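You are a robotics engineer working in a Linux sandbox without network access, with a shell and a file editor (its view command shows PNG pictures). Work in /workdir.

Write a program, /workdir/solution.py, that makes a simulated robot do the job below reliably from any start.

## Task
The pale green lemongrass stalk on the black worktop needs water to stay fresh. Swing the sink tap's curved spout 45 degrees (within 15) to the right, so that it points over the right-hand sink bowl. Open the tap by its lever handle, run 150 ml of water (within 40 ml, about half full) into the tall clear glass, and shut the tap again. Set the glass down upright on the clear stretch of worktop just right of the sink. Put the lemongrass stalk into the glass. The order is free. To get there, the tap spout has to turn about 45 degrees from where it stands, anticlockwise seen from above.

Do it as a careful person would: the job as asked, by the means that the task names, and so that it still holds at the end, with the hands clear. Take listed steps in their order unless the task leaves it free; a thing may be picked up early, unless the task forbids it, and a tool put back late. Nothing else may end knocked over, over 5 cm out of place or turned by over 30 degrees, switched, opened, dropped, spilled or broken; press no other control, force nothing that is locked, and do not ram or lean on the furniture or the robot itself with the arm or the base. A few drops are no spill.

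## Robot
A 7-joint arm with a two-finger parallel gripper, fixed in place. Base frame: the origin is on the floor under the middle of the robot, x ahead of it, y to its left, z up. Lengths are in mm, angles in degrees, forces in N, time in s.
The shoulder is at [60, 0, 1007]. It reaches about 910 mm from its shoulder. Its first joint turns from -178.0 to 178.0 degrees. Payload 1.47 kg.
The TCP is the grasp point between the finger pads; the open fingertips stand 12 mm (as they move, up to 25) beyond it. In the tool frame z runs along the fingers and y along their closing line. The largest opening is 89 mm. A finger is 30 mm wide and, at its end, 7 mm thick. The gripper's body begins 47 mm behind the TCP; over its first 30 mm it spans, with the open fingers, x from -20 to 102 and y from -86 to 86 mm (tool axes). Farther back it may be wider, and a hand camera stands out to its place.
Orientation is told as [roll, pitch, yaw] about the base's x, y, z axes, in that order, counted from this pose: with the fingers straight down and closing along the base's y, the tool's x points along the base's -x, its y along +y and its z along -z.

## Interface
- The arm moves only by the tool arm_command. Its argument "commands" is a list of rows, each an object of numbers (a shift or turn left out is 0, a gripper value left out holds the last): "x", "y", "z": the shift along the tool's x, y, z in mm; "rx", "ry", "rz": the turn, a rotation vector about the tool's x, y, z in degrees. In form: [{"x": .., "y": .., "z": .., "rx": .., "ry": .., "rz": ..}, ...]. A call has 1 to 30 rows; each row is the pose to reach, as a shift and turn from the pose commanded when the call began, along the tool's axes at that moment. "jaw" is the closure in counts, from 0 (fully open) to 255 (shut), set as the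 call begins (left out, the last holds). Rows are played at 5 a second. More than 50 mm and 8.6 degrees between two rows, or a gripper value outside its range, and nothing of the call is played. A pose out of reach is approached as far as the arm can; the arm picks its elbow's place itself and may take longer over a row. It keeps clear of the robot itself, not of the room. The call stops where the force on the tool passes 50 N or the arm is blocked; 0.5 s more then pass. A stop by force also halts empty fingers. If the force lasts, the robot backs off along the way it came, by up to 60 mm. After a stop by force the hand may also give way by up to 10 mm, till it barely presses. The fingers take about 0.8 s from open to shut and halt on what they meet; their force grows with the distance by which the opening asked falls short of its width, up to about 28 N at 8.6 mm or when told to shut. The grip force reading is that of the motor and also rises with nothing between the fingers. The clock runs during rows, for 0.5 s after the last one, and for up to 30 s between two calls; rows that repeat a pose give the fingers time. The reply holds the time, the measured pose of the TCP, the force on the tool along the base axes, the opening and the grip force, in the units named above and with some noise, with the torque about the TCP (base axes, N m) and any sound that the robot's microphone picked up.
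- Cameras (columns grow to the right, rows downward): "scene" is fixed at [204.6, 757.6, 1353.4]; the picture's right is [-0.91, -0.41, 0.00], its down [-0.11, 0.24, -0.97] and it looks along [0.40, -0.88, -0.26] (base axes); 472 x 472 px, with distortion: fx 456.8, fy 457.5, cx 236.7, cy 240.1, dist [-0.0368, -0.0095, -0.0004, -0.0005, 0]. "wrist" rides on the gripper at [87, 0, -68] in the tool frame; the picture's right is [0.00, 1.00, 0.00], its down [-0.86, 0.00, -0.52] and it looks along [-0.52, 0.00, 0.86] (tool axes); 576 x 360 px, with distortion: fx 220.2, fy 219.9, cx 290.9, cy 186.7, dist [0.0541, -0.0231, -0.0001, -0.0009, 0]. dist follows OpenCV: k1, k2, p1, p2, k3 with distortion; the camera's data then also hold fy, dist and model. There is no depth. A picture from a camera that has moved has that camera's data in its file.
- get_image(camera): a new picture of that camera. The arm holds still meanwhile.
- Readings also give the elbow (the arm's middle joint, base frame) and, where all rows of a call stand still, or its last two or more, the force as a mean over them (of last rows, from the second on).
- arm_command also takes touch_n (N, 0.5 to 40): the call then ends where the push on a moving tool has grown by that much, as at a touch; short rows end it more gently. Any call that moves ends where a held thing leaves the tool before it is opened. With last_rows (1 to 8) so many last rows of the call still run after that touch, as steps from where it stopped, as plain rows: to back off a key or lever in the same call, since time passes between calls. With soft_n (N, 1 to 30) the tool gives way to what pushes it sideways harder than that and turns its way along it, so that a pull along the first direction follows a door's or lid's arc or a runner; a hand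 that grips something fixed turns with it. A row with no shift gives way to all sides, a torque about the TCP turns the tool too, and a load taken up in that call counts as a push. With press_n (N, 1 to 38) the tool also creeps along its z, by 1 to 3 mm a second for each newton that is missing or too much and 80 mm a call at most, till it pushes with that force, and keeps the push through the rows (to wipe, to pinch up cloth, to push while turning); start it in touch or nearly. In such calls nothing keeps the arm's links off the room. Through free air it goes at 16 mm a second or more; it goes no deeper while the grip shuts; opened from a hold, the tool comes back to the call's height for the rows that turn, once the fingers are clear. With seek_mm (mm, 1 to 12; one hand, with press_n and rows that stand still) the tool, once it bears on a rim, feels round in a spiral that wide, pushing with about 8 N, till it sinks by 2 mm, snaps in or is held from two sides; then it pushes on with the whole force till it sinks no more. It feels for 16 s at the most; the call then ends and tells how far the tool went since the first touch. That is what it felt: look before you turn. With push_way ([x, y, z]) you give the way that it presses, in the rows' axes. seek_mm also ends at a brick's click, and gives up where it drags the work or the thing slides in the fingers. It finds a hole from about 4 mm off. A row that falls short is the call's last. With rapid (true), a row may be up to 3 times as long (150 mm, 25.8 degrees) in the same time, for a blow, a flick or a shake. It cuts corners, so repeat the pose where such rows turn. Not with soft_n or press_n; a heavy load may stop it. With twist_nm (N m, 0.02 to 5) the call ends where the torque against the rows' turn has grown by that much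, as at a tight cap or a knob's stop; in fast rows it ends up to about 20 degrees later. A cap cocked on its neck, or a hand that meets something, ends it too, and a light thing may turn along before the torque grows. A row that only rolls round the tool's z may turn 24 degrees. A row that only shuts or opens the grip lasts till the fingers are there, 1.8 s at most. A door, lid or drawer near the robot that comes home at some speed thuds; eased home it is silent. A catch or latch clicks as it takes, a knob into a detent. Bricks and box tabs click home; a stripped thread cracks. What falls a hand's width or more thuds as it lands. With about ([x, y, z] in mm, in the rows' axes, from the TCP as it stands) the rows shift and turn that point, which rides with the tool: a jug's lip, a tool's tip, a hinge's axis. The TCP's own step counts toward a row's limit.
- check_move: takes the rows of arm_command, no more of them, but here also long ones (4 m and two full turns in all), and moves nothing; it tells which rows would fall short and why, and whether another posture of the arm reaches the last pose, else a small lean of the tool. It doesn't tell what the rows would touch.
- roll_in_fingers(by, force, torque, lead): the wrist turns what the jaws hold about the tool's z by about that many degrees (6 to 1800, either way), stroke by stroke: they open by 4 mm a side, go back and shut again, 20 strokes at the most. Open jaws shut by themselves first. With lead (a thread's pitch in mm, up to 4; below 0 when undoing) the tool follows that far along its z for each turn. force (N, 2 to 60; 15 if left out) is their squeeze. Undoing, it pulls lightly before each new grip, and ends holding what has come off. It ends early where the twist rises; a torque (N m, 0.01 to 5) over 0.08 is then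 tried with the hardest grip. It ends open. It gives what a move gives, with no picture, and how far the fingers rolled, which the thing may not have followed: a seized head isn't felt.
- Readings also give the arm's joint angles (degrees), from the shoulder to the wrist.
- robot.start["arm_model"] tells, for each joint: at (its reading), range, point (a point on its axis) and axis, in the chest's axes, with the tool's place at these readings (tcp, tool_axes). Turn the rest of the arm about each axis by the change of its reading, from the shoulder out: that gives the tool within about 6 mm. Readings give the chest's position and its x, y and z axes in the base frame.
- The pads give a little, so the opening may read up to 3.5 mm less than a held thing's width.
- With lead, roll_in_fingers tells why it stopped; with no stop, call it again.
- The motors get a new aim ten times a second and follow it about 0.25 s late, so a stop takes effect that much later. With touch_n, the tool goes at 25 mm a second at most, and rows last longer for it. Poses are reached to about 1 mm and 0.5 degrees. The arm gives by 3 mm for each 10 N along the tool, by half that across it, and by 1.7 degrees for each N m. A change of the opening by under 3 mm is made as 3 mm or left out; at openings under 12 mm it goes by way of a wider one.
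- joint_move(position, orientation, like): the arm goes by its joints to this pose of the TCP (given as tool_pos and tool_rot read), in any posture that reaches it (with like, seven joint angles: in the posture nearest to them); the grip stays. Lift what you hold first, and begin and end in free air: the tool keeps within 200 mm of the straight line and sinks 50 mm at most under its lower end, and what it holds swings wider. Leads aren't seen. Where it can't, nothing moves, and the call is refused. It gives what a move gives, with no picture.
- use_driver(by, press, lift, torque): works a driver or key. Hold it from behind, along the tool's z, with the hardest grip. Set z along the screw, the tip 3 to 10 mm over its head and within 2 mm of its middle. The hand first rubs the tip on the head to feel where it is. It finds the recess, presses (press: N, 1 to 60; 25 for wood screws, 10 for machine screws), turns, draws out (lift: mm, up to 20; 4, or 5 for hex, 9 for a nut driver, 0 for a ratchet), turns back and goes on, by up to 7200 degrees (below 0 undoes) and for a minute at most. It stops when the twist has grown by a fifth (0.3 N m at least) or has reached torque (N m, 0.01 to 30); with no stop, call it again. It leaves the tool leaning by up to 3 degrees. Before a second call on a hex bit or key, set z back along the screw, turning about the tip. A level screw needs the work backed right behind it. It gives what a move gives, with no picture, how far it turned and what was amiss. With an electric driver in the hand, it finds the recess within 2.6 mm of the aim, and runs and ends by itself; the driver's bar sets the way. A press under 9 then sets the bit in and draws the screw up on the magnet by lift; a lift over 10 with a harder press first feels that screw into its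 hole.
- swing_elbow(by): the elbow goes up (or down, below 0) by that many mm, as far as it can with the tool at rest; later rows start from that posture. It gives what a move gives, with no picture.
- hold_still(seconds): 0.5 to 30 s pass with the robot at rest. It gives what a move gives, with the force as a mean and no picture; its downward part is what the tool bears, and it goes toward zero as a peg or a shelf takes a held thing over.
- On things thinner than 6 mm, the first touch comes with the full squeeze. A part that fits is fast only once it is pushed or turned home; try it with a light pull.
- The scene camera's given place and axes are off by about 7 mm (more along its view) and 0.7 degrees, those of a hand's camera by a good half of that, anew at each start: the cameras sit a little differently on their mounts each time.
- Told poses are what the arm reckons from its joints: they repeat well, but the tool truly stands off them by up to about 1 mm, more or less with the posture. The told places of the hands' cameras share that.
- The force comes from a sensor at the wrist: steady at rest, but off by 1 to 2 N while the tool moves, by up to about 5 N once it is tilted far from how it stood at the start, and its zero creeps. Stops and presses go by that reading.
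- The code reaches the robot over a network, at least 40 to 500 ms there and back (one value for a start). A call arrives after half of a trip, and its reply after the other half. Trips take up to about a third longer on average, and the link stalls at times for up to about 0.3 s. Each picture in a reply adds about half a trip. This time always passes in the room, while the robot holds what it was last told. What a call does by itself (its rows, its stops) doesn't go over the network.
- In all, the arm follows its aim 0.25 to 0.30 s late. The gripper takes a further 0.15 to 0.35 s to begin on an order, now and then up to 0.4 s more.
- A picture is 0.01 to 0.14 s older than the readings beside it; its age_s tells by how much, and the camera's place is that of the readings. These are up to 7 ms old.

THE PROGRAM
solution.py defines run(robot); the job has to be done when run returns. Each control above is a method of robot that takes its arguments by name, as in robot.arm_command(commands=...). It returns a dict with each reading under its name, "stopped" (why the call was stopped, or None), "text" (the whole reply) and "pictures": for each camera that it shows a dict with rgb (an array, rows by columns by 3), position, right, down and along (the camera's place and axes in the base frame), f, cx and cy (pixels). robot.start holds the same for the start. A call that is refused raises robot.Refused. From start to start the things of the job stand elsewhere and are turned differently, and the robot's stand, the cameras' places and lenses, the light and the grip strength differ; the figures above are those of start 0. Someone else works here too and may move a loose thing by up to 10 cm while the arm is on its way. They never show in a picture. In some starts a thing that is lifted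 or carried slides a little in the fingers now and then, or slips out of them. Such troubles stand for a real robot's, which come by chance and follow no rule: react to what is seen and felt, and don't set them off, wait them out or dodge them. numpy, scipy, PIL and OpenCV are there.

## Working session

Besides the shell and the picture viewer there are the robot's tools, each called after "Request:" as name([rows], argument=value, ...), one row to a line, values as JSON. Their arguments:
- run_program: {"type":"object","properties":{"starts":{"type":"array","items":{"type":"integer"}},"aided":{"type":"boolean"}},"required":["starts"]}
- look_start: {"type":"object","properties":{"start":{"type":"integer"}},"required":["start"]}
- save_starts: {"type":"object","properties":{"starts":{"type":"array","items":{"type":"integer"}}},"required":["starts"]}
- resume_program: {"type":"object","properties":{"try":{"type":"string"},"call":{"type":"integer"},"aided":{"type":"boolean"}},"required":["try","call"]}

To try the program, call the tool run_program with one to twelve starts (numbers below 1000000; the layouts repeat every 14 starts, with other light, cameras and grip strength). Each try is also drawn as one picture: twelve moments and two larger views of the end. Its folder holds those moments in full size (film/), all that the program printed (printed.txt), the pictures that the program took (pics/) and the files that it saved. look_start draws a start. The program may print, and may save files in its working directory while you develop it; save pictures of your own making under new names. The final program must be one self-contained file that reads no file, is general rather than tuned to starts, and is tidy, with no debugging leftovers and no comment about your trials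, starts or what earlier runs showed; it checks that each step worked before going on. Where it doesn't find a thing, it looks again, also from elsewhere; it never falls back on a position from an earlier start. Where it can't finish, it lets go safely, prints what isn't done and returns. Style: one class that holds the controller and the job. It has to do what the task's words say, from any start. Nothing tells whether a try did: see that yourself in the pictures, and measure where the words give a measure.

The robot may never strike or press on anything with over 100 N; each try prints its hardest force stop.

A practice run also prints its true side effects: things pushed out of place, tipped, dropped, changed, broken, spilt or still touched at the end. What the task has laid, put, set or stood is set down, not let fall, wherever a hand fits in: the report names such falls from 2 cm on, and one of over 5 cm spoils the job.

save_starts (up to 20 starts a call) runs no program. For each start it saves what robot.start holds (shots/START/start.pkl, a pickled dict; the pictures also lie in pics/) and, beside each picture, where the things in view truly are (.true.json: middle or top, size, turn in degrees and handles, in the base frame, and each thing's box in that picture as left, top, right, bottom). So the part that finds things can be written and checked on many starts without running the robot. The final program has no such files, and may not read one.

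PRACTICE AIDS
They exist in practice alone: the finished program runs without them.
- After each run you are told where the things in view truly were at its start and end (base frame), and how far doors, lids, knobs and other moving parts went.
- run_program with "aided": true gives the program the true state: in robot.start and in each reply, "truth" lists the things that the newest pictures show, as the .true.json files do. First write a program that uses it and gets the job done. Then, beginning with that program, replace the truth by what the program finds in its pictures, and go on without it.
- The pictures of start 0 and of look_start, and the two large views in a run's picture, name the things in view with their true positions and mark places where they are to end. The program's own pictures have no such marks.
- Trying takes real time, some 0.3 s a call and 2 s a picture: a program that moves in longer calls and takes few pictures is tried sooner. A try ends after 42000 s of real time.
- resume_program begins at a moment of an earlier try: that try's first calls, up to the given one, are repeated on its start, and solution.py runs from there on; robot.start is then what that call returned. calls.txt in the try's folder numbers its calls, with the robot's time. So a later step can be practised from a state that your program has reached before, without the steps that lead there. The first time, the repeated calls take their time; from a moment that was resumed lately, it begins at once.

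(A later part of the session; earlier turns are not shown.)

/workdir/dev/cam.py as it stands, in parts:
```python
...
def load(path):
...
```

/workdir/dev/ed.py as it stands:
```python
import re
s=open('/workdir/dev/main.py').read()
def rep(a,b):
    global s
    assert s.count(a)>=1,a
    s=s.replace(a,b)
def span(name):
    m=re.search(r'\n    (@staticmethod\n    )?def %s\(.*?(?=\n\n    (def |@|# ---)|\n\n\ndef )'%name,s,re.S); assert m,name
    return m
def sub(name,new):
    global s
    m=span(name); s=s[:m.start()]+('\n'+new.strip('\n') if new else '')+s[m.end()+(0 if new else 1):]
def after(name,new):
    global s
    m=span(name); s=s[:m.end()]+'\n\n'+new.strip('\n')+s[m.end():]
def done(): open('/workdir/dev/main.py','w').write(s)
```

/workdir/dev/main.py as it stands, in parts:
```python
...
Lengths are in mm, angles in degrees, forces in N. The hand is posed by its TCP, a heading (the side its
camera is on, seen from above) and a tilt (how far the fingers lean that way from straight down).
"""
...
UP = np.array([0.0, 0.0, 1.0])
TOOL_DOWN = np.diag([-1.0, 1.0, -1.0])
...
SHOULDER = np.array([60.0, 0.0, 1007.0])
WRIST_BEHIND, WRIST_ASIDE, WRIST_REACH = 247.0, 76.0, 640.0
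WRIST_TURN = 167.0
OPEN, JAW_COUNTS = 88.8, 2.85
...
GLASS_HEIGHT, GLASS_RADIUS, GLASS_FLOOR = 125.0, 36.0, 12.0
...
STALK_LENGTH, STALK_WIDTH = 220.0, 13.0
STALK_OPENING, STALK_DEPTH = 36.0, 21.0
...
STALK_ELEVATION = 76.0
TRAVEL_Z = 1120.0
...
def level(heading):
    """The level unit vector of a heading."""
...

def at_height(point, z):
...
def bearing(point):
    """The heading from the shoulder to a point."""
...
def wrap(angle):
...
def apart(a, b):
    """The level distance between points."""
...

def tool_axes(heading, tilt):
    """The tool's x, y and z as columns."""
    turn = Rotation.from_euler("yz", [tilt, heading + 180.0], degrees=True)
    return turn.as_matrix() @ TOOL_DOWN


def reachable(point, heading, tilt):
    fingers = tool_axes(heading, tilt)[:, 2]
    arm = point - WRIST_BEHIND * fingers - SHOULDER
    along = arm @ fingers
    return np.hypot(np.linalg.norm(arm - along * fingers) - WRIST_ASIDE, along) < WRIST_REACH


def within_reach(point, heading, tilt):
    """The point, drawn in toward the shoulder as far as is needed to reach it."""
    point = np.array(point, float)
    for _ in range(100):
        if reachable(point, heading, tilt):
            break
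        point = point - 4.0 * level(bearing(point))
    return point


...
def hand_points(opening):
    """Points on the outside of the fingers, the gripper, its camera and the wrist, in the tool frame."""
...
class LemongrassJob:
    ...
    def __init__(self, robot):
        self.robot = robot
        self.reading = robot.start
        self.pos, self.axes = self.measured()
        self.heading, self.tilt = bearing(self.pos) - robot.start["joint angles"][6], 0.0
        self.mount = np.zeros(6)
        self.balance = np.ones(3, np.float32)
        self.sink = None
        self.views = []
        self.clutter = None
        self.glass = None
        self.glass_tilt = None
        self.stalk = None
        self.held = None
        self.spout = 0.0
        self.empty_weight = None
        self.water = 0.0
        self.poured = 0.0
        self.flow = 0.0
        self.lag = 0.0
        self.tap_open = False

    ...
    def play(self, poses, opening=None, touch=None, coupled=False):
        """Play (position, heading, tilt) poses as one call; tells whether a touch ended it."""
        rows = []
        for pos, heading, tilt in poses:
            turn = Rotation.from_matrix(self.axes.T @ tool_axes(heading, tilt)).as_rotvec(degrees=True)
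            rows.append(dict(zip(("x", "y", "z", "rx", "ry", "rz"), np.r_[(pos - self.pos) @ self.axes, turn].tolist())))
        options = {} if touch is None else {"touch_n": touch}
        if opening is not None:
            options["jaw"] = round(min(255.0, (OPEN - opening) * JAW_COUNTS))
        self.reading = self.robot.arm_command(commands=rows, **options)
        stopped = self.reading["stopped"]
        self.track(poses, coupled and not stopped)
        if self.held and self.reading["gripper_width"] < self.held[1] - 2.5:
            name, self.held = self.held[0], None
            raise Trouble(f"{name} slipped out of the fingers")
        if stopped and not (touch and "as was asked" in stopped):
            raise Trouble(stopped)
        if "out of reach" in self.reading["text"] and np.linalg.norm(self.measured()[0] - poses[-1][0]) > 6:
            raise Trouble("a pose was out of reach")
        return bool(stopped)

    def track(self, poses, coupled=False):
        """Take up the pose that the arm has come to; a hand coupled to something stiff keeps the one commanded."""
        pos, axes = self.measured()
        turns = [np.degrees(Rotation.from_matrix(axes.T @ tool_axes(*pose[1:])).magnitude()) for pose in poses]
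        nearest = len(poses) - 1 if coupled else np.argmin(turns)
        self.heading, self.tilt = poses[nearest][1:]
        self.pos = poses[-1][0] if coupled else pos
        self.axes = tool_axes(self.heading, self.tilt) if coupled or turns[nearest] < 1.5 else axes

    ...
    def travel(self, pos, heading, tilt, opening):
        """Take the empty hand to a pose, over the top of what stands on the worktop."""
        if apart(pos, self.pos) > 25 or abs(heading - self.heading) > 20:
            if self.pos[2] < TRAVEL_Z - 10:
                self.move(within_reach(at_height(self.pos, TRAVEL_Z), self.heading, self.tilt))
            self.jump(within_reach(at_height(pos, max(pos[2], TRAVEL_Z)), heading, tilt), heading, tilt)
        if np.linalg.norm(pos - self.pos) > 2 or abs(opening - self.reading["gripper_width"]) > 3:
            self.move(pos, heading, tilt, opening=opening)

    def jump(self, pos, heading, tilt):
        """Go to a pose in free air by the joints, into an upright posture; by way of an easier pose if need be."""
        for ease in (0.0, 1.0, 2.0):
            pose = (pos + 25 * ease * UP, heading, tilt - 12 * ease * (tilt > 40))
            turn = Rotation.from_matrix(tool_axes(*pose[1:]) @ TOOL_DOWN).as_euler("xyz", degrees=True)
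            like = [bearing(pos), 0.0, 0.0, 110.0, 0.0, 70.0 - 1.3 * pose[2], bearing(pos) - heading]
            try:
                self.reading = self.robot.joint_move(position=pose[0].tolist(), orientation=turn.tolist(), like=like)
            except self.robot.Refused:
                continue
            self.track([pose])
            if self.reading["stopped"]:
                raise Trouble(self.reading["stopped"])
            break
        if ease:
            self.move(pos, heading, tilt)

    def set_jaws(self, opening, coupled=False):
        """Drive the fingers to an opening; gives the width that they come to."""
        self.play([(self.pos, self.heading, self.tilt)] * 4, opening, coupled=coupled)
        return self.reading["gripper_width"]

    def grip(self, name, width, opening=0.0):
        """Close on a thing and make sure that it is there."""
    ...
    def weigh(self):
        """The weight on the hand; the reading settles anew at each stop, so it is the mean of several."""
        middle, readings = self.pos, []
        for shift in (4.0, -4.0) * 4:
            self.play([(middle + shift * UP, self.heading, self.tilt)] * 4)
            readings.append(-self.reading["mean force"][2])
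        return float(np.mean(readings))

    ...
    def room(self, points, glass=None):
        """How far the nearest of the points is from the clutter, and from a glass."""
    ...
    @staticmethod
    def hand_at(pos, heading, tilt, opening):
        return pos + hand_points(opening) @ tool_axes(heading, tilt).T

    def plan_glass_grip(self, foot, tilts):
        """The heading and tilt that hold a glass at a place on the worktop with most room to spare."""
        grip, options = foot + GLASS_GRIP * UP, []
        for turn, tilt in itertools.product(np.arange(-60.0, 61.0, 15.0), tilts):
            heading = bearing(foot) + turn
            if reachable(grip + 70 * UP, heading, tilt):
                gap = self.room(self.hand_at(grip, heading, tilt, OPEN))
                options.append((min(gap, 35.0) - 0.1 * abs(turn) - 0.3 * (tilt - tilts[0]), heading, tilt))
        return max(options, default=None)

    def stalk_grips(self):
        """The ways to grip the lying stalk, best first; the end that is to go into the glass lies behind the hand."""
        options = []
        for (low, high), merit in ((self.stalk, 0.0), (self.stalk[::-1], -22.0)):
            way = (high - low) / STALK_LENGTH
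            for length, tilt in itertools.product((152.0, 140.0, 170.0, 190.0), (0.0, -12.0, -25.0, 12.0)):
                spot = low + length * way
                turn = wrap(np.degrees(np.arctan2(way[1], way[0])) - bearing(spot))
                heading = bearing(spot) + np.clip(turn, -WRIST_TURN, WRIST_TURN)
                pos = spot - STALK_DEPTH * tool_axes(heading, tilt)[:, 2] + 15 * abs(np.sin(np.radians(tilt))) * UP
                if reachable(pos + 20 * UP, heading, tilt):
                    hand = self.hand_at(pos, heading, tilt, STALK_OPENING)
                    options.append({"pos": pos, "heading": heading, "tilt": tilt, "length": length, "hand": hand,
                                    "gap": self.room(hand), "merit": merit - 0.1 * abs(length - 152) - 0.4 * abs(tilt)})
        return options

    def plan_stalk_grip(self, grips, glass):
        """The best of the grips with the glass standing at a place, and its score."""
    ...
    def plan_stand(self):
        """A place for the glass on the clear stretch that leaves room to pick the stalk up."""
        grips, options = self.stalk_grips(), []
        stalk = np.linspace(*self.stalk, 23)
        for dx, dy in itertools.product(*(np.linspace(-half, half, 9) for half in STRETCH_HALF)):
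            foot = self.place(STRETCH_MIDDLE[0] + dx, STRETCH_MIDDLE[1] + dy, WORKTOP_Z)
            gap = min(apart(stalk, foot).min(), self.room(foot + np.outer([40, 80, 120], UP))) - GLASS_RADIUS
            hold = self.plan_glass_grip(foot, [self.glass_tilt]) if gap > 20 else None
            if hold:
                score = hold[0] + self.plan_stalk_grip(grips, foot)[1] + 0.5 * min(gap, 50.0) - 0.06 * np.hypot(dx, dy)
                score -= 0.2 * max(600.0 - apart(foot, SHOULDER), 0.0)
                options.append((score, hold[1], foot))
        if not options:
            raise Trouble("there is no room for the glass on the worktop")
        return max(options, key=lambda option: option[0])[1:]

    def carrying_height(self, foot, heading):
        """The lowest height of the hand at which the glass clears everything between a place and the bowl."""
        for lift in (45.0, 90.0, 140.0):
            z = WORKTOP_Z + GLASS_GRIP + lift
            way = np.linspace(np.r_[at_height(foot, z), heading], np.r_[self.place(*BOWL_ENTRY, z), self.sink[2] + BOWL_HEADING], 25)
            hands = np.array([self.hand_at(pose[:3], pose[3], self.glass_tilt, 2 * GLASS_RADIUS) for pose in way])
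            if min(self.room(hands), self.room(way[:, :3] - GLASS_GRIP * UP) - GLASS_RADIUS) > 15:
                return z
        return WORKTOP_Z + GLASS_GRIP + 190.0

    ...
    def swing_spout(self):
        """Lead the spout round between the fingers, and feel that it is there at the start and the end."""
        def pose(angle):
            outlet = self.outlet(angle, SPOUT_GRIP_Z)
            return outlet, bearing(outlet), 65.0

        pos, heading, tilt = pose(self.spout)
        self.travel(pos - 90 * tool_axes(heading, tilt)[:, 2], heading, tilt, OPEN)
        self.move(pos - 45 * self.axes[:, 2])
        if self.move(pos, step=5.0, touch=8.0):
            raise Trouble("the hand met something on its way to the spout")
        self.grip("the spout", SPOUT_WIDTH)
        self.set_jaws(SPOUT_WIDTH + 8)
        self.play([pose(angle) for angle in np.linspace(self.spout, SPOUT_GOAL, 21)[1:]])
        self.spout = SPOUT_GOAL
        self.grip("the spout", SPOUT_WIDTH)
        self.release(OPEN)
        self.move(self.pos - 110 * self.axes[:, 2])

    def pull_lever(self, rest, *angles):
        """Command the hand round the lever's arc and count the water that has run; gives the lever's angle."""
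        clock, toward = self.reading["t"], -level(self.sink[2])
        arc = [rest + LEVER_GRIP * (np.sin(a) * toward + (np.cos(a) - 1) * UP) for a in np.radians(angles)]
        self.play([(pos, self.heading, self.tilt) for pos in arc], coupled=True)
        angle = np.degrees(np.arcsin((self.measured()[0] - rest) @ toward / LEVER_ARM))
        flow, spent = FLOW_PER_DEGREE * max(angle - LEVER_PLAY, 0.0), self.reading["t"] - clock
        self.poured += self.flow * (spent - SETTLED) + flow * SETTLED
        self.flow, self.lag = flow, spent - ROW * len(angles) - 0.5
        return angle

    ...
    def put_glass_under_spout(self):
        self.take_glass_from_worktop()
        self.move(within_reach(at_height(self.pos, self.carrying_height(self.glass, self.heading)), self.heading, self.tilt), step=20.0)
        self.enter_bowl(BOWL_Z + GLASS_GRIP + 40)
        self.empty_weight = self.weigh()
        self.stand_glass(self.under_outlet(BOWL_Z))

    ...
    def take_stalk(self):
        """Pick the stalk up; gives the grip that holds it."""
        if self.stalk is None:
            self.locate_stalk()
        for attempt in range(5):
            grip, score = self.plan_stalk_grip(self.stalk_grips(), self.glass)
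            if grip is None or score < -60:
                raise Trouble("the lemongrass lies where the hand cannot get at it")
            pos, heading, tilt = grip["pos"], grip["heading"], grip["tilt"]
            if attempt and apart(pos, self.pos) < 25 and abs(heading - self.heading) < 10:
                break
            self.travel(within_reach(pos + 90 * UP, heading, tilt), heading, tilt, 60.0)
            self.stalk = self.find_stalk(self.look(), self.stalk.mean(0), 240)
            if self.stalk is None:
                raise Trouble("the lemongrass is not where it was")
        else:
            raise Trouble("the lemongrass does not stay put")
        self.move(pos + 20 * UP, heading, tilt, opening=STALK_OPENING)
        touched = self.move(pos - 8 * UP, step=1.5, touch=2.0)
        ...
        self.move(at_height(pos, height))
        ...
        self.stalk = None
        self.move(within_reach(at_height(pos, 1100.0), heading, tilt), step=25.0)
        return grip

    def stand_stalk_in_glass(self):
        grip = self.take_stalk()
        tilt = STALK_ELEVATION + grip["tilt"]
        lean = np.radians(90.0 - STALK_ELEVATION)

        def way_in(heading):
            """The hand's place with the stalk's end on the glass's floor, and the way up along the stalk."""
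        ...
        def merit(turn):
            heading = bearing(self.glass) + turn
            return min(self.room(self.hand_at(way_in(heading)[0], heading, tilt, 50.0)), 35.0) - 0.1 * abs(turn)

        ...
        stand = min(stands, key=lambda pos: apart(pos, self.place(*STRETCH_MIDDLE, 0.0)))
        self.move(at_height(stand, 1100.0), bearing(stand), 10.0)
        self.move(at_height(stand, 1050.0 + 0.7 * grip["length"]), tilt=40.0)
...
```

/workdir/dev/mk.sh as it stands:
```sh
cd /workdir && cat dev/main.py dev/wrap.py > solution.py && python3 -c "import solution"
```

```bash
cd /workdir && python3 - <<'E'
exec(open('dev/ed.py').read())
rep('''def tool_axes(heading, tilt):
    """The tool's x, y and z as columns."""
    turn = Rotation.from_euler("yz", [tilt, heading + 180.0], degrees=True)
    return turn.as_matrix() @ TOOL_DOWN


def reachable(point, heading, tilt):
    fingers = tool_axes(heading, tilt)[:, 2]''','''def tool_axes(heading, tilt, roll=0.0):
    """The tool's x, y and z as columns."""
    turn = Rotation.from_euler("yxz", [tilt, -roll, heading + 180.0], degrees=True)
    return turn.as_matrix() @ TOOL_DOWN


def reachable(point, *angles, spare=0.0):
    fingers = tool_axes(*angles)[:, 2]''')
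rep("along) < WRIST_REACH\n","along) < WRIST_REACH - spare\n")
rep("def within_reach(point, heading, tilt):","def within_reach(point, *angles):")
rep("        if reachable(point, heading, tilt):\n","        if reachable(point, *angles, spare=12.0):\n")
rep('''camera is on, seen from above) and a tilt (how far the fingers lean that way from straight down).''','''camera is on, seen from above), a tilt (how far the fingers lean that way from straight down) and a roll
(how far they lean to the left of it).''')
rep('''self.heading, self.tilt = bearing(self.pos) - robot.start["joint angles"][6], 0.0''','''self.heading, self.tilt, self.roll = bearing(self.pos) - robot.start["joint angles"][6], 0.0, 0.0''')
rep('''        """Play (position, heading, tilt) poses as one call; tells whether a touch ended it."""
        rows = []
        for pos, heading, tilt in poses:
            turn = Rotation.from_matrix(self.axes.T @ tool_axes(heading, tilt)).as_rotvec(degrees=True)''','''        """Play (position, heading, tilt, roll) poses as one call; tells whether a touch ended it."""
        rows = []
        for pos, *angles in poses:
            turn = Rotation.from_matrix(self.axes.T @ tool_axes(*angles)).as_rotvec(degrees=True)''')
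rep('''        self.heading, self.tilt = poses[nearest][1:]
''','''        self.heading, self.tilt, self.roll = poses[nearest][1:]
''')
rep("self.axes = tool_axes(self.heading, self.tilt) if coupled","self.axes = tool_axes(*poses[nearest][1:]) if coupled")
sub('move','''
    def move(self, pos, heading=None, tilt=None, roll=None, step=40.0, opening=None, touch=None):
        """Go straight to a pose, easing in and out, by step mm a row; tells whether a touch ended it."""
        start = np.r_[self.pos, self.heading, self.tilt, self.roll]
        way = np.r_[pos, [old if new is None else new for old, new in zip(start[3:], (heading, tilt, roll))]] - start
        count = int(max(np.linalg.norm(way[:3]) / step, np.linalg.norm(way[3:]) / min(7.0, step / 5)))
        count += 1 if touch else 3
        pace = np.ones(count) if touch else np.minimum(np.minimum(np.arange(1, count + 1), np.arange(count, 0, -1)), 3)
        poses = [(p[:3], *p[3:]) for p in start + np.outer(np.cumsum(pace) / pace.sum(), way)]
        return any(self.play(poses[first:first + 24], opening, touch) for first in range(0, count, 24))
''')
after('track','''
    def pose_at(self, pos):
        """A pose with the hand turned as it is now."""
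        return pos, self.heading, self.tilt, self.roll

    def rise(self, z, step=40.0):
        """Go up to a height, drawing in where the arm would not reach."""
        if self.pos[2] < z - 5:
            self.move(within_reach(*self.pose_at(at_height(self.pos, z))), step=step)
''')
rep('''            if self.pos[2] < TRAVEL_Z - 10:
                self.move(within_reach(at_height(self.pos, TRAVEL_Z), self.heading, self.tilt))
''','''            self.rise(TRAVEL_Z)
''')
rep("self.move(pos, heading, tilt, opening=opening)","self.move(pos, heading, tilt, 0.0, opening=opening)")
rep("heading, tilt - 12 * ease * (tilt > 40))","heading, tilt - 12 * ease * (tilt > 40), 0.0)")
rep('''        if ease:
            self.move(pos, heading, tilt)''','''        if ease:
            self.move(pos, heading, tilt, 0.0)''')
rep("self.play([(self.pos, self.heading, self.tilt)] * 4","self.play([self.pose_at(self.pos)] * 4")
rep("self.play([(middle + shift * UP, self.heading, self.tilt)] * 4)","self.play([self.pose_at(middle + shift * UP)] * 4)")
rep("self.play([(pos, self.heading, self.tilt) for pos in arc], coupled=True)","self.play([self.pose_at(pos) for pos in arc], coupled=True)")
rep("return outlet, bearing(outlet), 65.0","return outlet, bearing(outlet), 65.0, 0.0")
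rep("pos, heading, tilt = pose(self.spout)","pos, heading, tilt, _ = pose(self.spout)")
rep('''    def hand_at(pos, heading, tilt, opening):
        return pos + hand_points(opening) @ tool_axes(heading, tilt).T''','''    def hand_at(opening, pos, *angles):
        return pos + hand_points(opening) @ tool_axes(*angles).T''')
rep("self.hand_at(grip, heading, tilt, OPEN)","self.hand_at(OPEN, grip, heading, tilt)")
rep("self.hand_at(pose[:3], pose[3], self.glass_tilt, 2 * GLASS_RADIUS)","self.hand_at(2 * GLASS_RADIUS, pose[:3], pose[3], self.glass_tilt)")
rep("self.hand_at(way_in(heading)[0], heading, tilt, 50.0)","self.hand_at(50.0, way_in(heading)[0], heading, tilt)")
sub('stalk_grips','''
    def stalk_grips(self):
        """The ways to grip the lying stalk; the end that is to go into the glass lies behind the hand."""
        grips = []
        for (low, high), merit in ((self.stalk, 0.0), (self.stalk[::-1], -24.0)):
            way = (high - low) / STALK_LENGTH
            for length, tilt, lean in itertools.product((152.0, 140.0, 170.0, 190.0), (0.0, -12.0, -25.0, 12.0), (0.0, 7.0)):
                spot = low + length * way
                turn = wrap(np.degrees(np.arctan2(way[1], way[0])) - bearing(spot))
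                angles = (bearing(spot) + np.clip(turn, -WRIST_TURN, WRIST_TURN), tilt, -lean * np.sign(turn))
                pos = spot - STALK_DEPTH * tool_axes(*angles)[:, 2] + (0.26 * abs(tilt) + 0.3 * lean) * UP
                if reachable(pos + 20 * UP, *angles):
                    hand = self.hand_at(STALK_OPENING, pos, *angles)
                    grips.append({"pos": pos, "angles": angles, "length": length, "hand": hand, "gap": self.room(hand),
                                  "merit": merit - 0.1 * abs(length - 152) - 0.4 * abs(tilt) - 0.8 * lean})
        return grips
''')
rep('''        stalk = np.linspace(*self.stalk, 23)
''','''        stalk = np.linspace(*self.stalk, 23)
        stalk = np.vstack([stalk, stalk - np.clip(apart(stalk[11], SHOULDER) - 620, 0, 70) * level(bearing(stalk[11]))])
''')
rep('''        self.move(within_reach(at_height(self.pos, self.carrying_height(self.glass, self.heading)), self.heading, self.tilt), step=20.0)
''','''        self.rise(self.carrying_height(self.glass, self.heading), step=20.0)
''')
rep('''            pos, heading, tilt = grip["pos"], grip["heading"], grip["tilt"]
            if attempt and apart(pos, self.pos) < 25 and abs(heading - self.heading) < 10:
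                break
            self.travel(within_reach(pos + 90 * UP, heading, tilt), heading, tilt, 60.0)
''','''            pos, (heading, tilt, roll) = grip["pos"], grip["angles"]
            hover = within_reach(pos + 90 * UP, heading, tilt)
            if attempt and apart(hover, self.pos) < 25 and abs(heading - self.heading) < 10:
                break
            self.travel(hover, heading, tilt, 60.0)
''')
rep("self.move(pos + 20 * UP, heading, tilt, opening=STALK_OPENING)","self.move(pos + 20 * UP, heading, tilt, roll, opening=STALK_OPENING)")
rep('''        self.move(within_reach(at_height(pos, 1100.0), heading, tilt), step=25.0)
''','''        self.rise(940.0, step=20.0)
        self.rise(1040.0, step=25.0)
        self.move(within_reach(at_height(self.pos, 1080.0), heading, 0.0), heading, 0.0, 0.0)
''')
rep('tilt = STALK_ELEVATION + grip["tilt"]','tilt = STALK_ELEVATION + grip["angles"][1]')
rep("self.move(at_height(stand, 1100.0), bearing(stand), 10.0)","self.move(within_reach(at_height(stand, 1090.0), 0.0, 0.0), bearing(stand))")
done()
exec(open('dev/main.py').read())
print(tool_axes(0,0,10)[:,2], tool_axes(0,20,10)[:,0],tool_axes(90,30)[:,2])
E
sh dev/mk.sh; time python3 dev/ksim.py 0 120
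```

```text
[ 2.12657685e-17  1.73648178e-01 -9.84807753e-01] [ 0.93969262 -0.05939117  0.33682409] [ 1.11022302e-16  5.00000000e-01 -8.66025404e-01]
elbow [(15, 1123, 'pull_lever'), (17, 1123, 'pull_lever'), (50, 1123, 'pull_lever'), (55, 1123, 'pull_lever'), (66, 1123, 'pull_lever')]
j5 [(14, -79, 'grip_glass'), (21, -79, 'grip_glass'), (23, -79, 'grip_glass'), (27, -79, 'grip_glass'), (37, -79, 'grip_glass')]
j7 [(20, -167, 'Jtake_stalk'), (23, -167, 'take_stalk'), (30, -167, 'take_stalk'), (72, -167, 'take_stalk'), (110, -167, 'take_stalk')]
j6 [(48, -82, 'stand_stalk_in_glass'), (31, -74, 'stand_stalk_in_glass'), (74, -74, 'stand_stalk_in_glass'), (59, -72, 'stand_stalk_in_glass'), (70, -71, 'stand_stalk_in_glass')]
j4 [(48, -162, 'stand_stalk_in_glass'), (79, -160, 'grip_glass'), (12, -159, 'Jrun_water'), (30, -159, 'Jrun_water'), (34, -159, 'Jrun_water')]
clut [(28, 3, 'take_stalk'), (54, 4, 'take_stalk'), (98, 5, 'rise'), (116, 16, 'take_stalk'), (8, 27, 'take_stalk')]
cab [(57, 36, 'Jtake_stalk'), (60, 37, 'Jtake_stalk'), (54, 40, 'Jtake_stalk'), (98, 41, 'Jtake_stalk'), (93, 47, 'Jtake_stalk')]
spout [(0, 16, 'run_water'), (1, 16, 'run_water'), (2, 16, 'run_water'), (3, 16, 'run_water'), (4, 16, 'run_water')]
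real	2m14.446s
user	4m13.930s
sys	0m0.194s
```

Request:
run_program(starts=[0,1,2,3], aided=true)

```text
start 0: the program ran to its end; ended at 275 s after 144 calls; force stops 0; side effects: none; picture: runs/015_start0/film.png
truly, at the start (base frame, mm): tap spout middle [732.0, 262.0, 1142.0], turned to 0.0 degrees (shut 0.0, open 60.0); tall glass middle [577.0, -453.0, 933.0], turned 16.0 degrees; worktop beside the sink top [500.0, -470.0, 870.0], turned -90.0 degrees; lemongrass stalk middle [335.0, -392.0, 877.0], turned 79.0 degrees
truly, at the end (base frame, mm): tap spout middle [759.0, 203.0, 1142.0], turned to 48.9 degrees (shut 0.0, open 60.0); tall glass middle [501.0, -468.0, 933.0], turned 12.0 degrees; worktop beside the sink top [500.0, -470.0, 870.0], turned -90.0 degrees; lemongrass stalk middle [516.0, -482.0, 987.0], turned -46.0 degrees; soap dispenser pump middle [753.0, -401.0, 1028.0], slid to -0.0 (shut 0.0, open 13.0); red colander middle [500.0, -780.0, 943.0], turned -90.0 degrees; pink basin middle [500.0, -780.0, 926.0], turned -90.0 degrees; soap dispenser middle [750.0, -410.0, 938.0], turned -110.0 degrees; utensil holder middle [780.0, -710.0, 970.0], turned -90.0 degrees; round board middle [885.0, -470.0, 1004.0], turned -90.0 degrees
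truly, parts that move: tap spout turns from 0 (shut) to 60 (open) degrees: 0 at the start, -0.4 to 48.9 on the way, 48.9 at the end; soap dispenser pump slides from 0 (shut) to 13 (open) mm: -0 at the start, -0 to -0 on the way, -0 at the end; tap lever turns from 0 (shut) to 40 (open) degrees: 0 at the start, 0 to 14.9 on the way, 0 at the end
sink [810.1 262.9  -0. ] water 165 poured 191 empty 2.42375 depth -3.5779636063012745 t 274.8

start 1: the program ran to its end; ended at 282 s after 142 calls; force stops 0; side effects: none; picture: runs/015_start1/film.png
truly, at the start (base frame, mm): tap spout middle [732.0, 212.0, 1142.0], turned to 0.0 degrees (shut 0.0, open 60.0); tall glass middle [529.0, -558.0, 933.0], turned -143.0 degrees; worktop beside the sink top [500.0, -520.0, 870.0], turned -90.0 degrees; lemongrass stalk middle [355.0, -410.0, 877.0], turned 98.0 degrees
truly, at the end (base frame, mm): tap spout middle [758.0, 154.0, 1142.0], turned to 48.4 degrees (shut 0.0, open 60.0); tall glass middle [502.0, -519.0, 933.0], turned -144.0 degrees; worktop beside the sink top [500.0, -520.0, 870.0], turned -90.0 degrees; lemongrass stalk middle [514.0, -537.0, 987.0], turned -52.0 degrees; soap dispenser pump middle [753.0, -451.0, 1028.0], slid to -0.0 (shut 0.0, open 13.0); red colander middle [500.0, -830.0, 943.0], turned -90.0 degrees; pink basin middle [500.0, -830.0, 926.0], turned -90.0 degrees; soap dispenser middle [750.0, -460.0, 938.0], turned -110.0 degrees; utensil holder middle [780.0, -760.0, 970.0], turned -90.0 degrees; round board middle [885.0, -520.0, 1004.0], turned -90.0 degrees
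truly, parts that move: tap spout turns from 0 (shut) to 60 (open) degrees: 0 at the start, -0.4 to 48.4 on the way, 48.4 at the end; soap dispenser pump slides from 0 (shut) to 13 (open) mm: -0 at the start, -0 to -0 on the way, -0 at the end; tap lever turns from 0 (shut) to 40 (open) degrees: 0 at the start, 0 to 15 on the way, 0 at the end
sink [810.9 213.2   0. ] water 179 poured 189 empty 2.26 depth -4.926176991083637 t 282.2

start 2: the program ran to its end; ended at 203 s after 95 calls; force stops 0; side effects: tall glass is still touched; picture: runs/015_start2/film.png
truly, at the start (base frame, mm): tap spout middle [782.0, 212.0, 1142.0], turned to 0.0 degrees (shut 0.0, open 60.0); tall glass middle [598.0, -375.0, 933.0], turned 33.0 degrees; worktop beside the sink top [550.0, -520.0, 870.0], turned -90.0 degrees; lemongrass stalk middle [393.0, -469.0, 877.0], turned 66.0 degrees
truly, at the end (base frame, mm): tap spout middle [808.0, 154.0, 1142.0], turned to 48.3 degrees (shut 0.0, open 60.0); tall glass middle [732.0, 57.0, 763.0], turned 120.0 degrees; worktop beside the sink top [550.0, -520.0, 870.0], turned -90.0 degrees; lemongrass stalk middle [393.0, -469.0, 877.0], turned 66.0 degrees; sink sponge middle [670.0, -120.0, 716.0]; tap lever middle [860.0, 152.0, 942.0], turned to 0.0 degrees (shut 0.0, open 40.0); dish brush middle [520.0, -70.0, 720.0], turned -90.0 degrees; plug middle [854.0, -250.0, 886.0], turned -90.0 degrees
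truly, parts that move: tap spout turns from 0 (shut) to 60 (open) degrees: 0 at the start, -0.2 to 48.5 on the way, 48.3 at the end; soap dispenser pump slides from 0 (shut) to 13 (open) mm: -0 at the start, -0 to -0 on the way, -0 at the end; tap lever turns from 0 (shut) to 40 (open) degrees: 0 at the start, 0 to 14.9 on the way, 0 at the end
FAILED Trouble('the glass is not between the fingers')
sink [860.1 213.1   0.1] water 107 poured 214 empty 2.0275 depth None t 202.4

start 3: the program ran to its end; ended at 319 s after 143 calls; force stops 0; side effects: none; picture: runs/015_start3/film.png
truly, at the start (base frame, mm): tap spout middle [732.0, 212.0, 1142.0], turned to 0.0 degrees (shut 0.0, open 60.0); tall glass middle [650.0, -381.0, 933.0], turned 54.0 degrees; worktop beside the sink top [500.0, -520.0, 870.0], turned -90.0 degrees; lemongrass stalk middle [447.0, -543.0, 877.0], turned 107.0 degrees
truly, at the end (base frame, mm): tap spout middle [759.0, 153.0, 1142.0], turned to 49.1 degrees (shut 0.0, open 60.0); tall glass middle [566.0, -522.0, 933.0], turned 41.0 degrees; worktop beside the sink top [500.0, -520.0, 870.0], turned -90.0 degrees; lemongrass stalk middle [580.0, -538.0, 987.0], turned -48.0 degrees; soap dispenser pump middle [753.0, -451.0, 1028.0], slid to -0.0 (shut 0.0, open 13.0); red colander middle [500.0, -830.0, 943.0], turned -90.0 degrees; pink basin middle [500.0, -830.0, 926.0], turned -90.0 degrees; soap dispenser middle [750.0, -460.0, 938.0], turned -110.0 degrees; utensil holder middle [780.0, -760.0, 970.0], turned -90.0 degrees; round board middle [885.0, -520.0, 1004.0], turned -90.0 degrees
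truly, parts that move: tap spout turns from 0 (shut) to 60 (open) degrees: 0 at the start, -0.1 to 49.1 on the way, 49.1 at the end; soap dispenser pump slides from 0 (shut) to 13 (open) mm: -0 at the start, -0 to -0 on the way, -0 at the end; tap lever turns from 0 (shut) to 40 (open) degrees: 0 at the start, 0 to 14.9 on the way, 0.1 at the end
sink [809.8 211.1  -0. ] water 134 poured 211 empty 2.31625 depth -3.3122673468018053 t 318.9
```

```bash
cd /workdir && for i in 0 1 2 3; do echo "== $i"; grep -E "WEIGH|LEVER|POURED|GLASS|STALK|TRUE (tall|lemon)|grip:|reach|Trouble" runs/015_start$i/log.txt | cut -c1-130 | sed 's/ j \[.*//' ; done
```

```text
== 0
[0.0]    TRUE tall glass [577.0, -453.0, 933.0] 16.0 0
[0.0]    TRUE lemongrass stalk [335.0, -392.0, 877.0] 79.0 0
[12.6] GLASS [ 577.3 -453.5  870. ] 0.97
[12.6] STALK (array([ 334.5, -391.6,  876.5]), 80, np.float64(3.5), 223)
[23.0] grip:541 4 [ 619.6  263.1 1109.2] h25 t65 e0.3 F [1.4, 0.5, 0.1] w 22.4 27.9
[31.7] grip:541 4 [ 687.   119.3 1110.2] h11 t65 e2.6 F [3.1, 2.8, 0.3] w 22.4 28.2
[39.2] GLASS [ 576.3 -454.   870. ] 0.99
[45.6] grip:541 4 [ 576.3 -454.   975.2] h-41 t30 e0.3 F [0.0, 0.1, -0.1] w 69.7 27.2
[68.5] WEIGH 2.42
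[77.2]    TRUE tall glass [682.0, 109.0, 763.0] 110.0 0
[77.2] GLASS [681.2 108.3 700. ] 0.86
[94.2] grip:541 4 [809.9 197.6 999.5] h6 t75 e0.3 F [1.6, -0.4, 0.3] w 12.2 28.0
[95.3] LEVER asked 20.0 got 15.1 poured 11 lag 0.20 [14.9]
[96.9] LEVER asked 20.0 got 15.2 poured 60 lag 0.10 [14.9]
[100.1] LEVER asked -3.4 got -0.1 poured 147 lag 0.10 [-0.0]
[101.0] LEVER asked 0.0 got -0.1 poured 147 lag 0.20 [0.0]
[105.3] POURED 150.0 146.8970747011356
[115.8] GLASS [680.7 108.3 700. ] 0.70
[122.2] grip:541 4 [681.4 108.7 805.5] h52 t30 e0.6 F [0.3, -0.2, 0.3] w 69.4 27.2
[135.3] WEIGH 3.57
[144.1] GLASS [680.7 108.8 700. ] 0.68
[160.7] grip:541 4 [ 809.4  197.4 1000.7] h6 t75 e0.7 F [1.7, -1.7, -0.2] w 11.9 27.7
[161.7] LEVER asked 20.0 got 15.4 poured 158 lag 0.10 [14.8]
[163.1] LEVER asked -3.3 got 0.3 poured 191 lag 0.10 [-0.0]
[163.9] LEVER asked -5.2 got 0.3 poured 191 lag 0.10 [-0.0]
[164.8] LEVER asked -6.2 got 0.3 poured 191 lag 0.20 [-0.0]
[165.6] LEVER asked 0.0 got 0.3 poured 191 lag 0.10 [0.0]
[169.8] POURED 41.067312622969645 190.60673432074736
[180.2] GLASS [680.7 107.8 700. ] 0.68
[186.7] grip:541 4 [681.4 107.7 806. ] h52 t30 e0.7 F [0.7, -0.4, -0.3] w 68.7 27.2
[199.8] WEIGH 4.04
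[218.7]    TRUE tall glass [501.0, -468.0, 933.0] 13.0 0
[218.7] GLASS [ 500.8 -468.5  870. ] 0.82
[225.4] STALK (array([ 333.5, -397.4,  876.5]), 79, np.float64(4.25), 232)
[235.6] grip:541 4 [ 341.3 -355.9  897. ] h80 t0 e0.8 F [-0.4, -0.2, 0.1] w 12.2 11.2
[247.9]    TRUE lemongrass stalk [379.0, -438.0, 1117.0] -54.0 40
[247.9] GLASS [ 500.8 -469.5  870. ] 0.86
[273.1]    TRUE tall glass [501.0, -468.0, 933.0] 12.0 0
[273.1]    TRUE lemongrass stalk [516.0, -482.0, 987.0] -46.0 69
== 1
[0.0]    TRUE tall glass [529.0, -558.0, 933.0] -143.0 0
[0.0]    TRUE lemongrass stalk [355.0, -410.0, 877.0] 98.0 0
[10.5] GLASS [ 530.6 -557.9  870. ] 0.93
[10.5] STALK (array([ 355.9, -417.5,  876.5]), 98, np.float64(-3.5), 207)
[21.7] grip:541 4 [ 620.5  213.  1110.2] h21 t65 e0.4 F [-1.4, 0.7, 0.7] w 22.4 28.2
[30.1] grip:541 4 [ 688.5   70.  1109.9] h6 t65 e3.2 F [1.3, 2.5, 0.0] w 22.4 27.9
[39.7] GLASS [ 528.6 -557.9  870. ] 0.99
[46.2] grip:541 4 [ 528.7 -557.9  975.9] h-50 t30 e0.3 F [-0.5, 0.2, 0.2] w 71.1 27.3
[69.8] WEIGH 2.26
[78.8]    TRUE tall glass [683.0, 59.0, 763.0] -42.0 0
[78.8] GLASS [683.1  57.5 700. ] 0.88
[96.5] grip:541 4 [ 810.9  147.5 1000.2] h6 t75 e0.8 F [-0.1, -2.2, -0.1] w 12.2 28.5
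[97.5] LEVER asked 20.0 got 15.3 poured 11 lag 0.10 [14.9]
[99.2] LEVER asked 20.0 got 15.4 poured 64 lag 0.20 [15.0]
[102.3] LEVER asked -3.3 got -0.1 poured 150 lag 0.20 [-0.0]
[103.1] LEVER asked 0.0 got -0.1 poured 150 lag 0.10 [0.1]
[107.5] POURED 150.0 150.1284506354629
[118.2] GLASS [683.1  56.5 700. ] 0.75
[124.6] grip:541 4 [682.6  56.6 805.2] h52 t30 e0.5 F [0.0, -0.1, -0.1] w 70.7 28.1
[138.1] WEIGH 3.43
[146.7]    TRUE tall glass [685.0, 60.0, 763.0] -42.0 0
[146.7] GLASS [684.6  58.  700. ] 0.75
[163.7] grip:541 4 [ 810.7  147.5 1000.1] h6 t75 e1.4 F [-1.1, -2.2, -0.3] w 12.2 27.6
[164.8] LEVER asked 20.0 got 14.7 poured 161 lag 0.20 [14.6]
[166.1] LEVER asked -3.7 got -0.3 poured 189 lag 0.20 [-0.0]
[166.9] LEVER asked 0.0 got -0.3 poured 189 lag 0.10 [0.0]
[169.2] release:548 4 [ 810.6  147.3 1000.1] h6 t75 e1.6 F [-1.0, 0.3, -0.2] w 40.7 0.0
[171.5] POURED 38.88888849615944 188.54916744748715
[182.3] GLASS [685.1  58.5 700. ] 0.72
[189.1] grip:541 4 [685.7  58.4 805.6] h52 t30 e0.3 F [0.1, 0.3, -0.2] w 70.7 27.2
[202.5] WEIGH 4.02
[222.3]    TRUE tall glass [502.0, -519.0, 933.0] -144.0 0
[222.3] GLASS [ 501.6 -519.4  870. ] 0.80
[229.2] STALK (array([ 356.3, -416. ,  876.5]), 98, np.float64(-4.5), 231)
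[239.8] grip:541 4 [ 351.7 -374.4  896.7] h98 t0 e0.2 F [0.0, 0.2, -0.2] w 12.5 13.8
[253.7]    TRUE lemongrass stalk [382.0, -483.0, 1118.0] -56.0 40
[253.7] GLASS [ 501.6 -520.4  870. ] 0.86
[280.0]    TRUE lemongrass stalk [514.0, -537.0, 987.0] -52.0 68
== 2
[0.0]    TRUE tall glass [598.0, -375.0, 933.0] 33.0 0
[0.0]    TRUE lemongrass stalk [393.0, -469.0, 877.0] 66.0 0
[12.3] GLASS [ 599.9 -375.3  870. ] 1.02
[12.3] STALK (array([ 391.7, -470.9,  876.5]), 66, np.float64(-4.0), 220)
[23.9] grip:541 4 [ 669.8  212.2 1110.4] h19 t65 e0.1 F [0.1, 0.1, 0.7] w 22.3 27.9
[32.7] grip:541 4 [ 739.2   70.  1109.7] h6 t65 e2.7 F [1.4, 2.4, 0.4] w 22.3 27.6
[40.9] GLASS [ 597.9 -374.8  870. ] 0.92
[48.2] grip:541 4 [ 597.4 -374.6  975.7] h-35 t30 e0.4 F [-0.2, -0.3, 0.1] w 66.0 27.4
[73.4] WEIGH 2.03
[82.9]    TRUE tall glass [733.0, 58.0, 763.0] 120.0 0
[82.9] GLASS [732.9  58.3 700. ] 0.83
[101.6] grip:541 4 [ 860.5  147.3 1000.9] h6 t75 e0.6 F [-0.2, -2.7, 0.5] w 12.0 27.3
[102.8] LEVER asked 20.0 got 15.5 poured 11 lag 0.30 [14.8]
[104.6] LEVER asked 20.0 got 15.6 poured 68 lag 0.30 [14.9]
[107.6] LEVER asked -3.2 got -0.1 poured 153 lag 0.30 [-0.0]
[108.7] LEVER asked 0.0 got -0.1 poured 153 lag 0.40 [0.1]
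[113.3] POURED 150.0 152.76953272075366
[124.7] GLASS [733.4  58.8 700. ] 0.67
[131.8] grip:541 4 [733.2  59.3 805. ] h52 t30 e0.4 F [0.3, -0.2, 0.2] w 66.0 27.3
[146.7] WEIGH 3.08
[156.2]    TRUE tall glass [732.0, 57.0, 763.0] 120.0 0
[156.2] GLASS [731.9  56.8 700. ] 0.67
[174.6] grip:541 4 [ 860.3  147.3 1001. ] h6 t75 e1.3 F [-0.2, -1.6, 0.5] w 12.4 28.1
[175.8] LEVER asked 20.0 got 15.2 poured 164 lag 0.30 [14.8]
[177.8] LEVER asked -3.3 got -0.3 poured 214 lag 0.30 [-0.0]
[178.8] LEVER asked 0.0 got -0.3 poured 214 lag 0.30 [0.0]
[183.5] POURED 60.564149270789876 214.47673522266103
[194.9] GLASS [731.9  57.3 700. ] 0.66
[202.4] grip:541 4 [732.   57.1 805.8] h52 t30 e0.4 F [0.2, 0.3, 0.3] w 65.5 27.9
    self.held = self.grip("the glass", 2 * GLASS_RADIUS - 1)
    raise Trouble(f"{name} is not between the fingers")
<run_path>.Trouble: the glass is not between the fingers
== 3
[0.0]    TRUE tall glass [650.0, -381.0, 933.0] 54.0 0
[0.0]    TRUE lemongrass stalk [447.0, -543.0, 877.0] 107.0 0
[15.3] GLASS [ 649.8 -380.2  870. ] 1.01
[15.3] STALK (array([ 447.6, -546.6,  876.5]), 107, np.float64(2.875), 223)
[27.2] grip:541 4 [ 619.4  211.3 1110.2] h21 t65 e0.2 F [0.6, -0.7, -0.3] w 22.3 27.4
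[37.1] grip:541 4 [ 688.    67.8 1109.8] h6 t65 e2.5 F [1.1, 2.2, -0.2] w 22.3 27.7
[47.7] GLASS [ 649.3 -381.7  870. ] 0.98
[56.5] grip:541 4 [ 649.6 -382.3  975.6] h-33 t30 e0.3 F [0.1, 0.1, -0.2] w 71.3 27.1
[81.6] WEIGH 2.32
[91.0]    TRUE tall glass [682.0, 57.0, 763.0] 139.0 0
[91.0] GLASS [680.4  55.5 700. ] 0.83
[110.2] grip:541 4 [ 809.1  147.  1000.6] h6 t75 e0.8 F [-0.7, 0.3, -0.3] w 11.9 27.7
[111.5] LEVER asked 20.0 got 15.1 poured 11 lag 0.40 [14.8]
[113.3] LEVER asked 20.0 got 15.2 poured 66 lag 0.30 [14.9]
[116.5] LEVER asked -3.4 got 0.3 poured 154 lag 0.50 [-0.0]
[118.3] LEVER asked 0.0 got 0.3 poured 154 lag 1.10 [0.1]
[124.0] POURED 150.0 153.5879621733574
[135.4] GLASS [680.9  55.5 700. ] 0.73
[143.0] grip:541 4 [681.3  55.4 804.9] h52 t30 e0.2 F [0.0, 0.0, 0.2] w 71.3 27.5
[158.3] WEIGH 3.41
[167.8]    TRUE tall glass [682.0, 58.0, 763.0] 139.0 0
[167.8] GLASS [681.4  56.  700. ] 0.74
[186.8] grip:541 4 [ 808.6  146.8 1000.4] h6 t75 e0.5 F [-0.7, 0.9, 0.2] w 11.9 28.2
[188.0] LEVER asked 20.0 got 14.9 poured 164 lag 0.30 [14.8]
[189.9] LEVER asked -3.5 got -0.2 poured 211 lag 0.40 [-0.0]
[191.0] LEVER asked 0.0 got -0.2 poured 211 lag 0.40 [0.0]
[195.6] POURED 53.04489390718696 210.79607561388246
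[207.0] GLASS [680.9  56.  700. ] 0.70
[214.5] grip:541 4 [681.2  55.6 804.9] h52 t30 e0.2 F [-0.7, 0.1, 0.3] w 71.3 28.3
[231.2] WEIGH 3.63
[252.3]    TRUE tall glass [566.0, -522.0, 933.0] 42.0 0
[252.3] GLASS [ 564.8 -521.7  870. ] 0.79
[260.0] STALK (array([ 446.8, -548.7,  876.5]), 107, np.float64(4.5), 231)
[272.0] grip:541 4 [ 434.7 -508.3  897.6] h107 t0 e0.0 F [-0.1, -0.1, 0.3] w 12.8 9.5
[287.0]    TRUE lemongrass stalk [444.0, -495.0, 1116.0] -52.0 41
[287.0] GLASS [ 566.3 -522.7  870. ] 0.86
[316.5]    TRUE tall glass [566.0, -522.0, 933.0] 41.0 0
[316.5]    TRUE lemongrass stalk [580.0, -538.0, 987.0] -48.0 68
```

```bash
cd /workdir && python3 - <<'E'
import json
for i in range(14):
    T={t['name']:t for t in json.load(open(f'shots/{i}/pics/000_scene.true.json'))['things']}
    print(T['tall glass']['size'],T['lemongrass stalk']['size'],end=' ')
E
for i in 0 1 3; do ls runs/015_start$i/pics/*wrist.png | xargs -n1 basename | tr '\n' ' '; echo; done
python3 - <<'E'
import glob,cv2,numpy as np
rows=[]
for i in (0,1,3):
    fs=sorted(glob.glob(f'/workdir/runs/015_start{i}/pics/*wrist.png'))
    ims=[cv2.imread(fs[k])[110:330,178:398] for k in (6,7,9,10)]
    rows.append(np.hstack([cv2.resize(m,None,fx=1.7,fy=1.7,interpolation=cv2.INTER_CUBIC) for m in ims]))
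cv2.imwrite('/workdir/tmp/m.png',np.vstack(rows))
E
```

```text
[72.0, 72.0, 125.0] [220.0, 13.0, 13.0] [72.0, 72.0, 125.0] [220.0, 13.0, 13.0] [72.0, 72.0, 125.0] [220.0, 13.0, 13.0] [72.0, 72.0, 125.0] [220.0, 13.0, 13.0] [72.0, 72.0, 125.0] [220.0, 13.0, 13.0] [72.0, 72.0, 125.0] [220.0, 13.0, 13.0] [72.0, 72.0, 125.0] [220.0, 13.0, 13.0] [72.0, 72.0, 125.0] [220.0, 13.0, 13.0] [72.0, 72.0, 125.0] [220.0, 13.0, 13.0] [72.0, 72.0, 125.0] [220.0, 13.0, 13.0] [72.0, 72.0, 125.0] [220.0, 13.0, 13.0] [72.0, 72.0, 125.0] [220.0, 13.0, 13.0] [72.0, 72.0, 125.0] [220.0, 13.0, 13.0] [72.0, 72.0, 125.0] [220.0, 13.0, 13.0] 000_wrist.png 002_wrist.png 005_wrist.png 007_wrist.png 011_wrist.png 027_wrist.png 053_wrist.png 077_wrist.png 098_wrist.png 120_wrist.png 144_wrist.png 148_wrist.png 161_wrist.png 174_wrist.png 176_wrist.png 
000_wrist.png 002_wrist.png 005_wrist.png 007_wrist.png 009_wrist.png 026_wrist.png 052_wrist.png 076_wrist.png 097_wrist.png 117_wrist.png 140_wrist.png 145_wrist.png 159_wrist.png 172_wrist.png 174_wrist.png 
000_wrist.png 002_wrist.png 006_wrist.png 008_wrist.png 011_wrist.png 028_wrist.png 054_wrist.png 079_wrist.png 099_wrist.png 120_wrist.png 143_wrist.png 148_wrist.png 162_wrist.png 175_wrist.png 177_wrist.png 
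```

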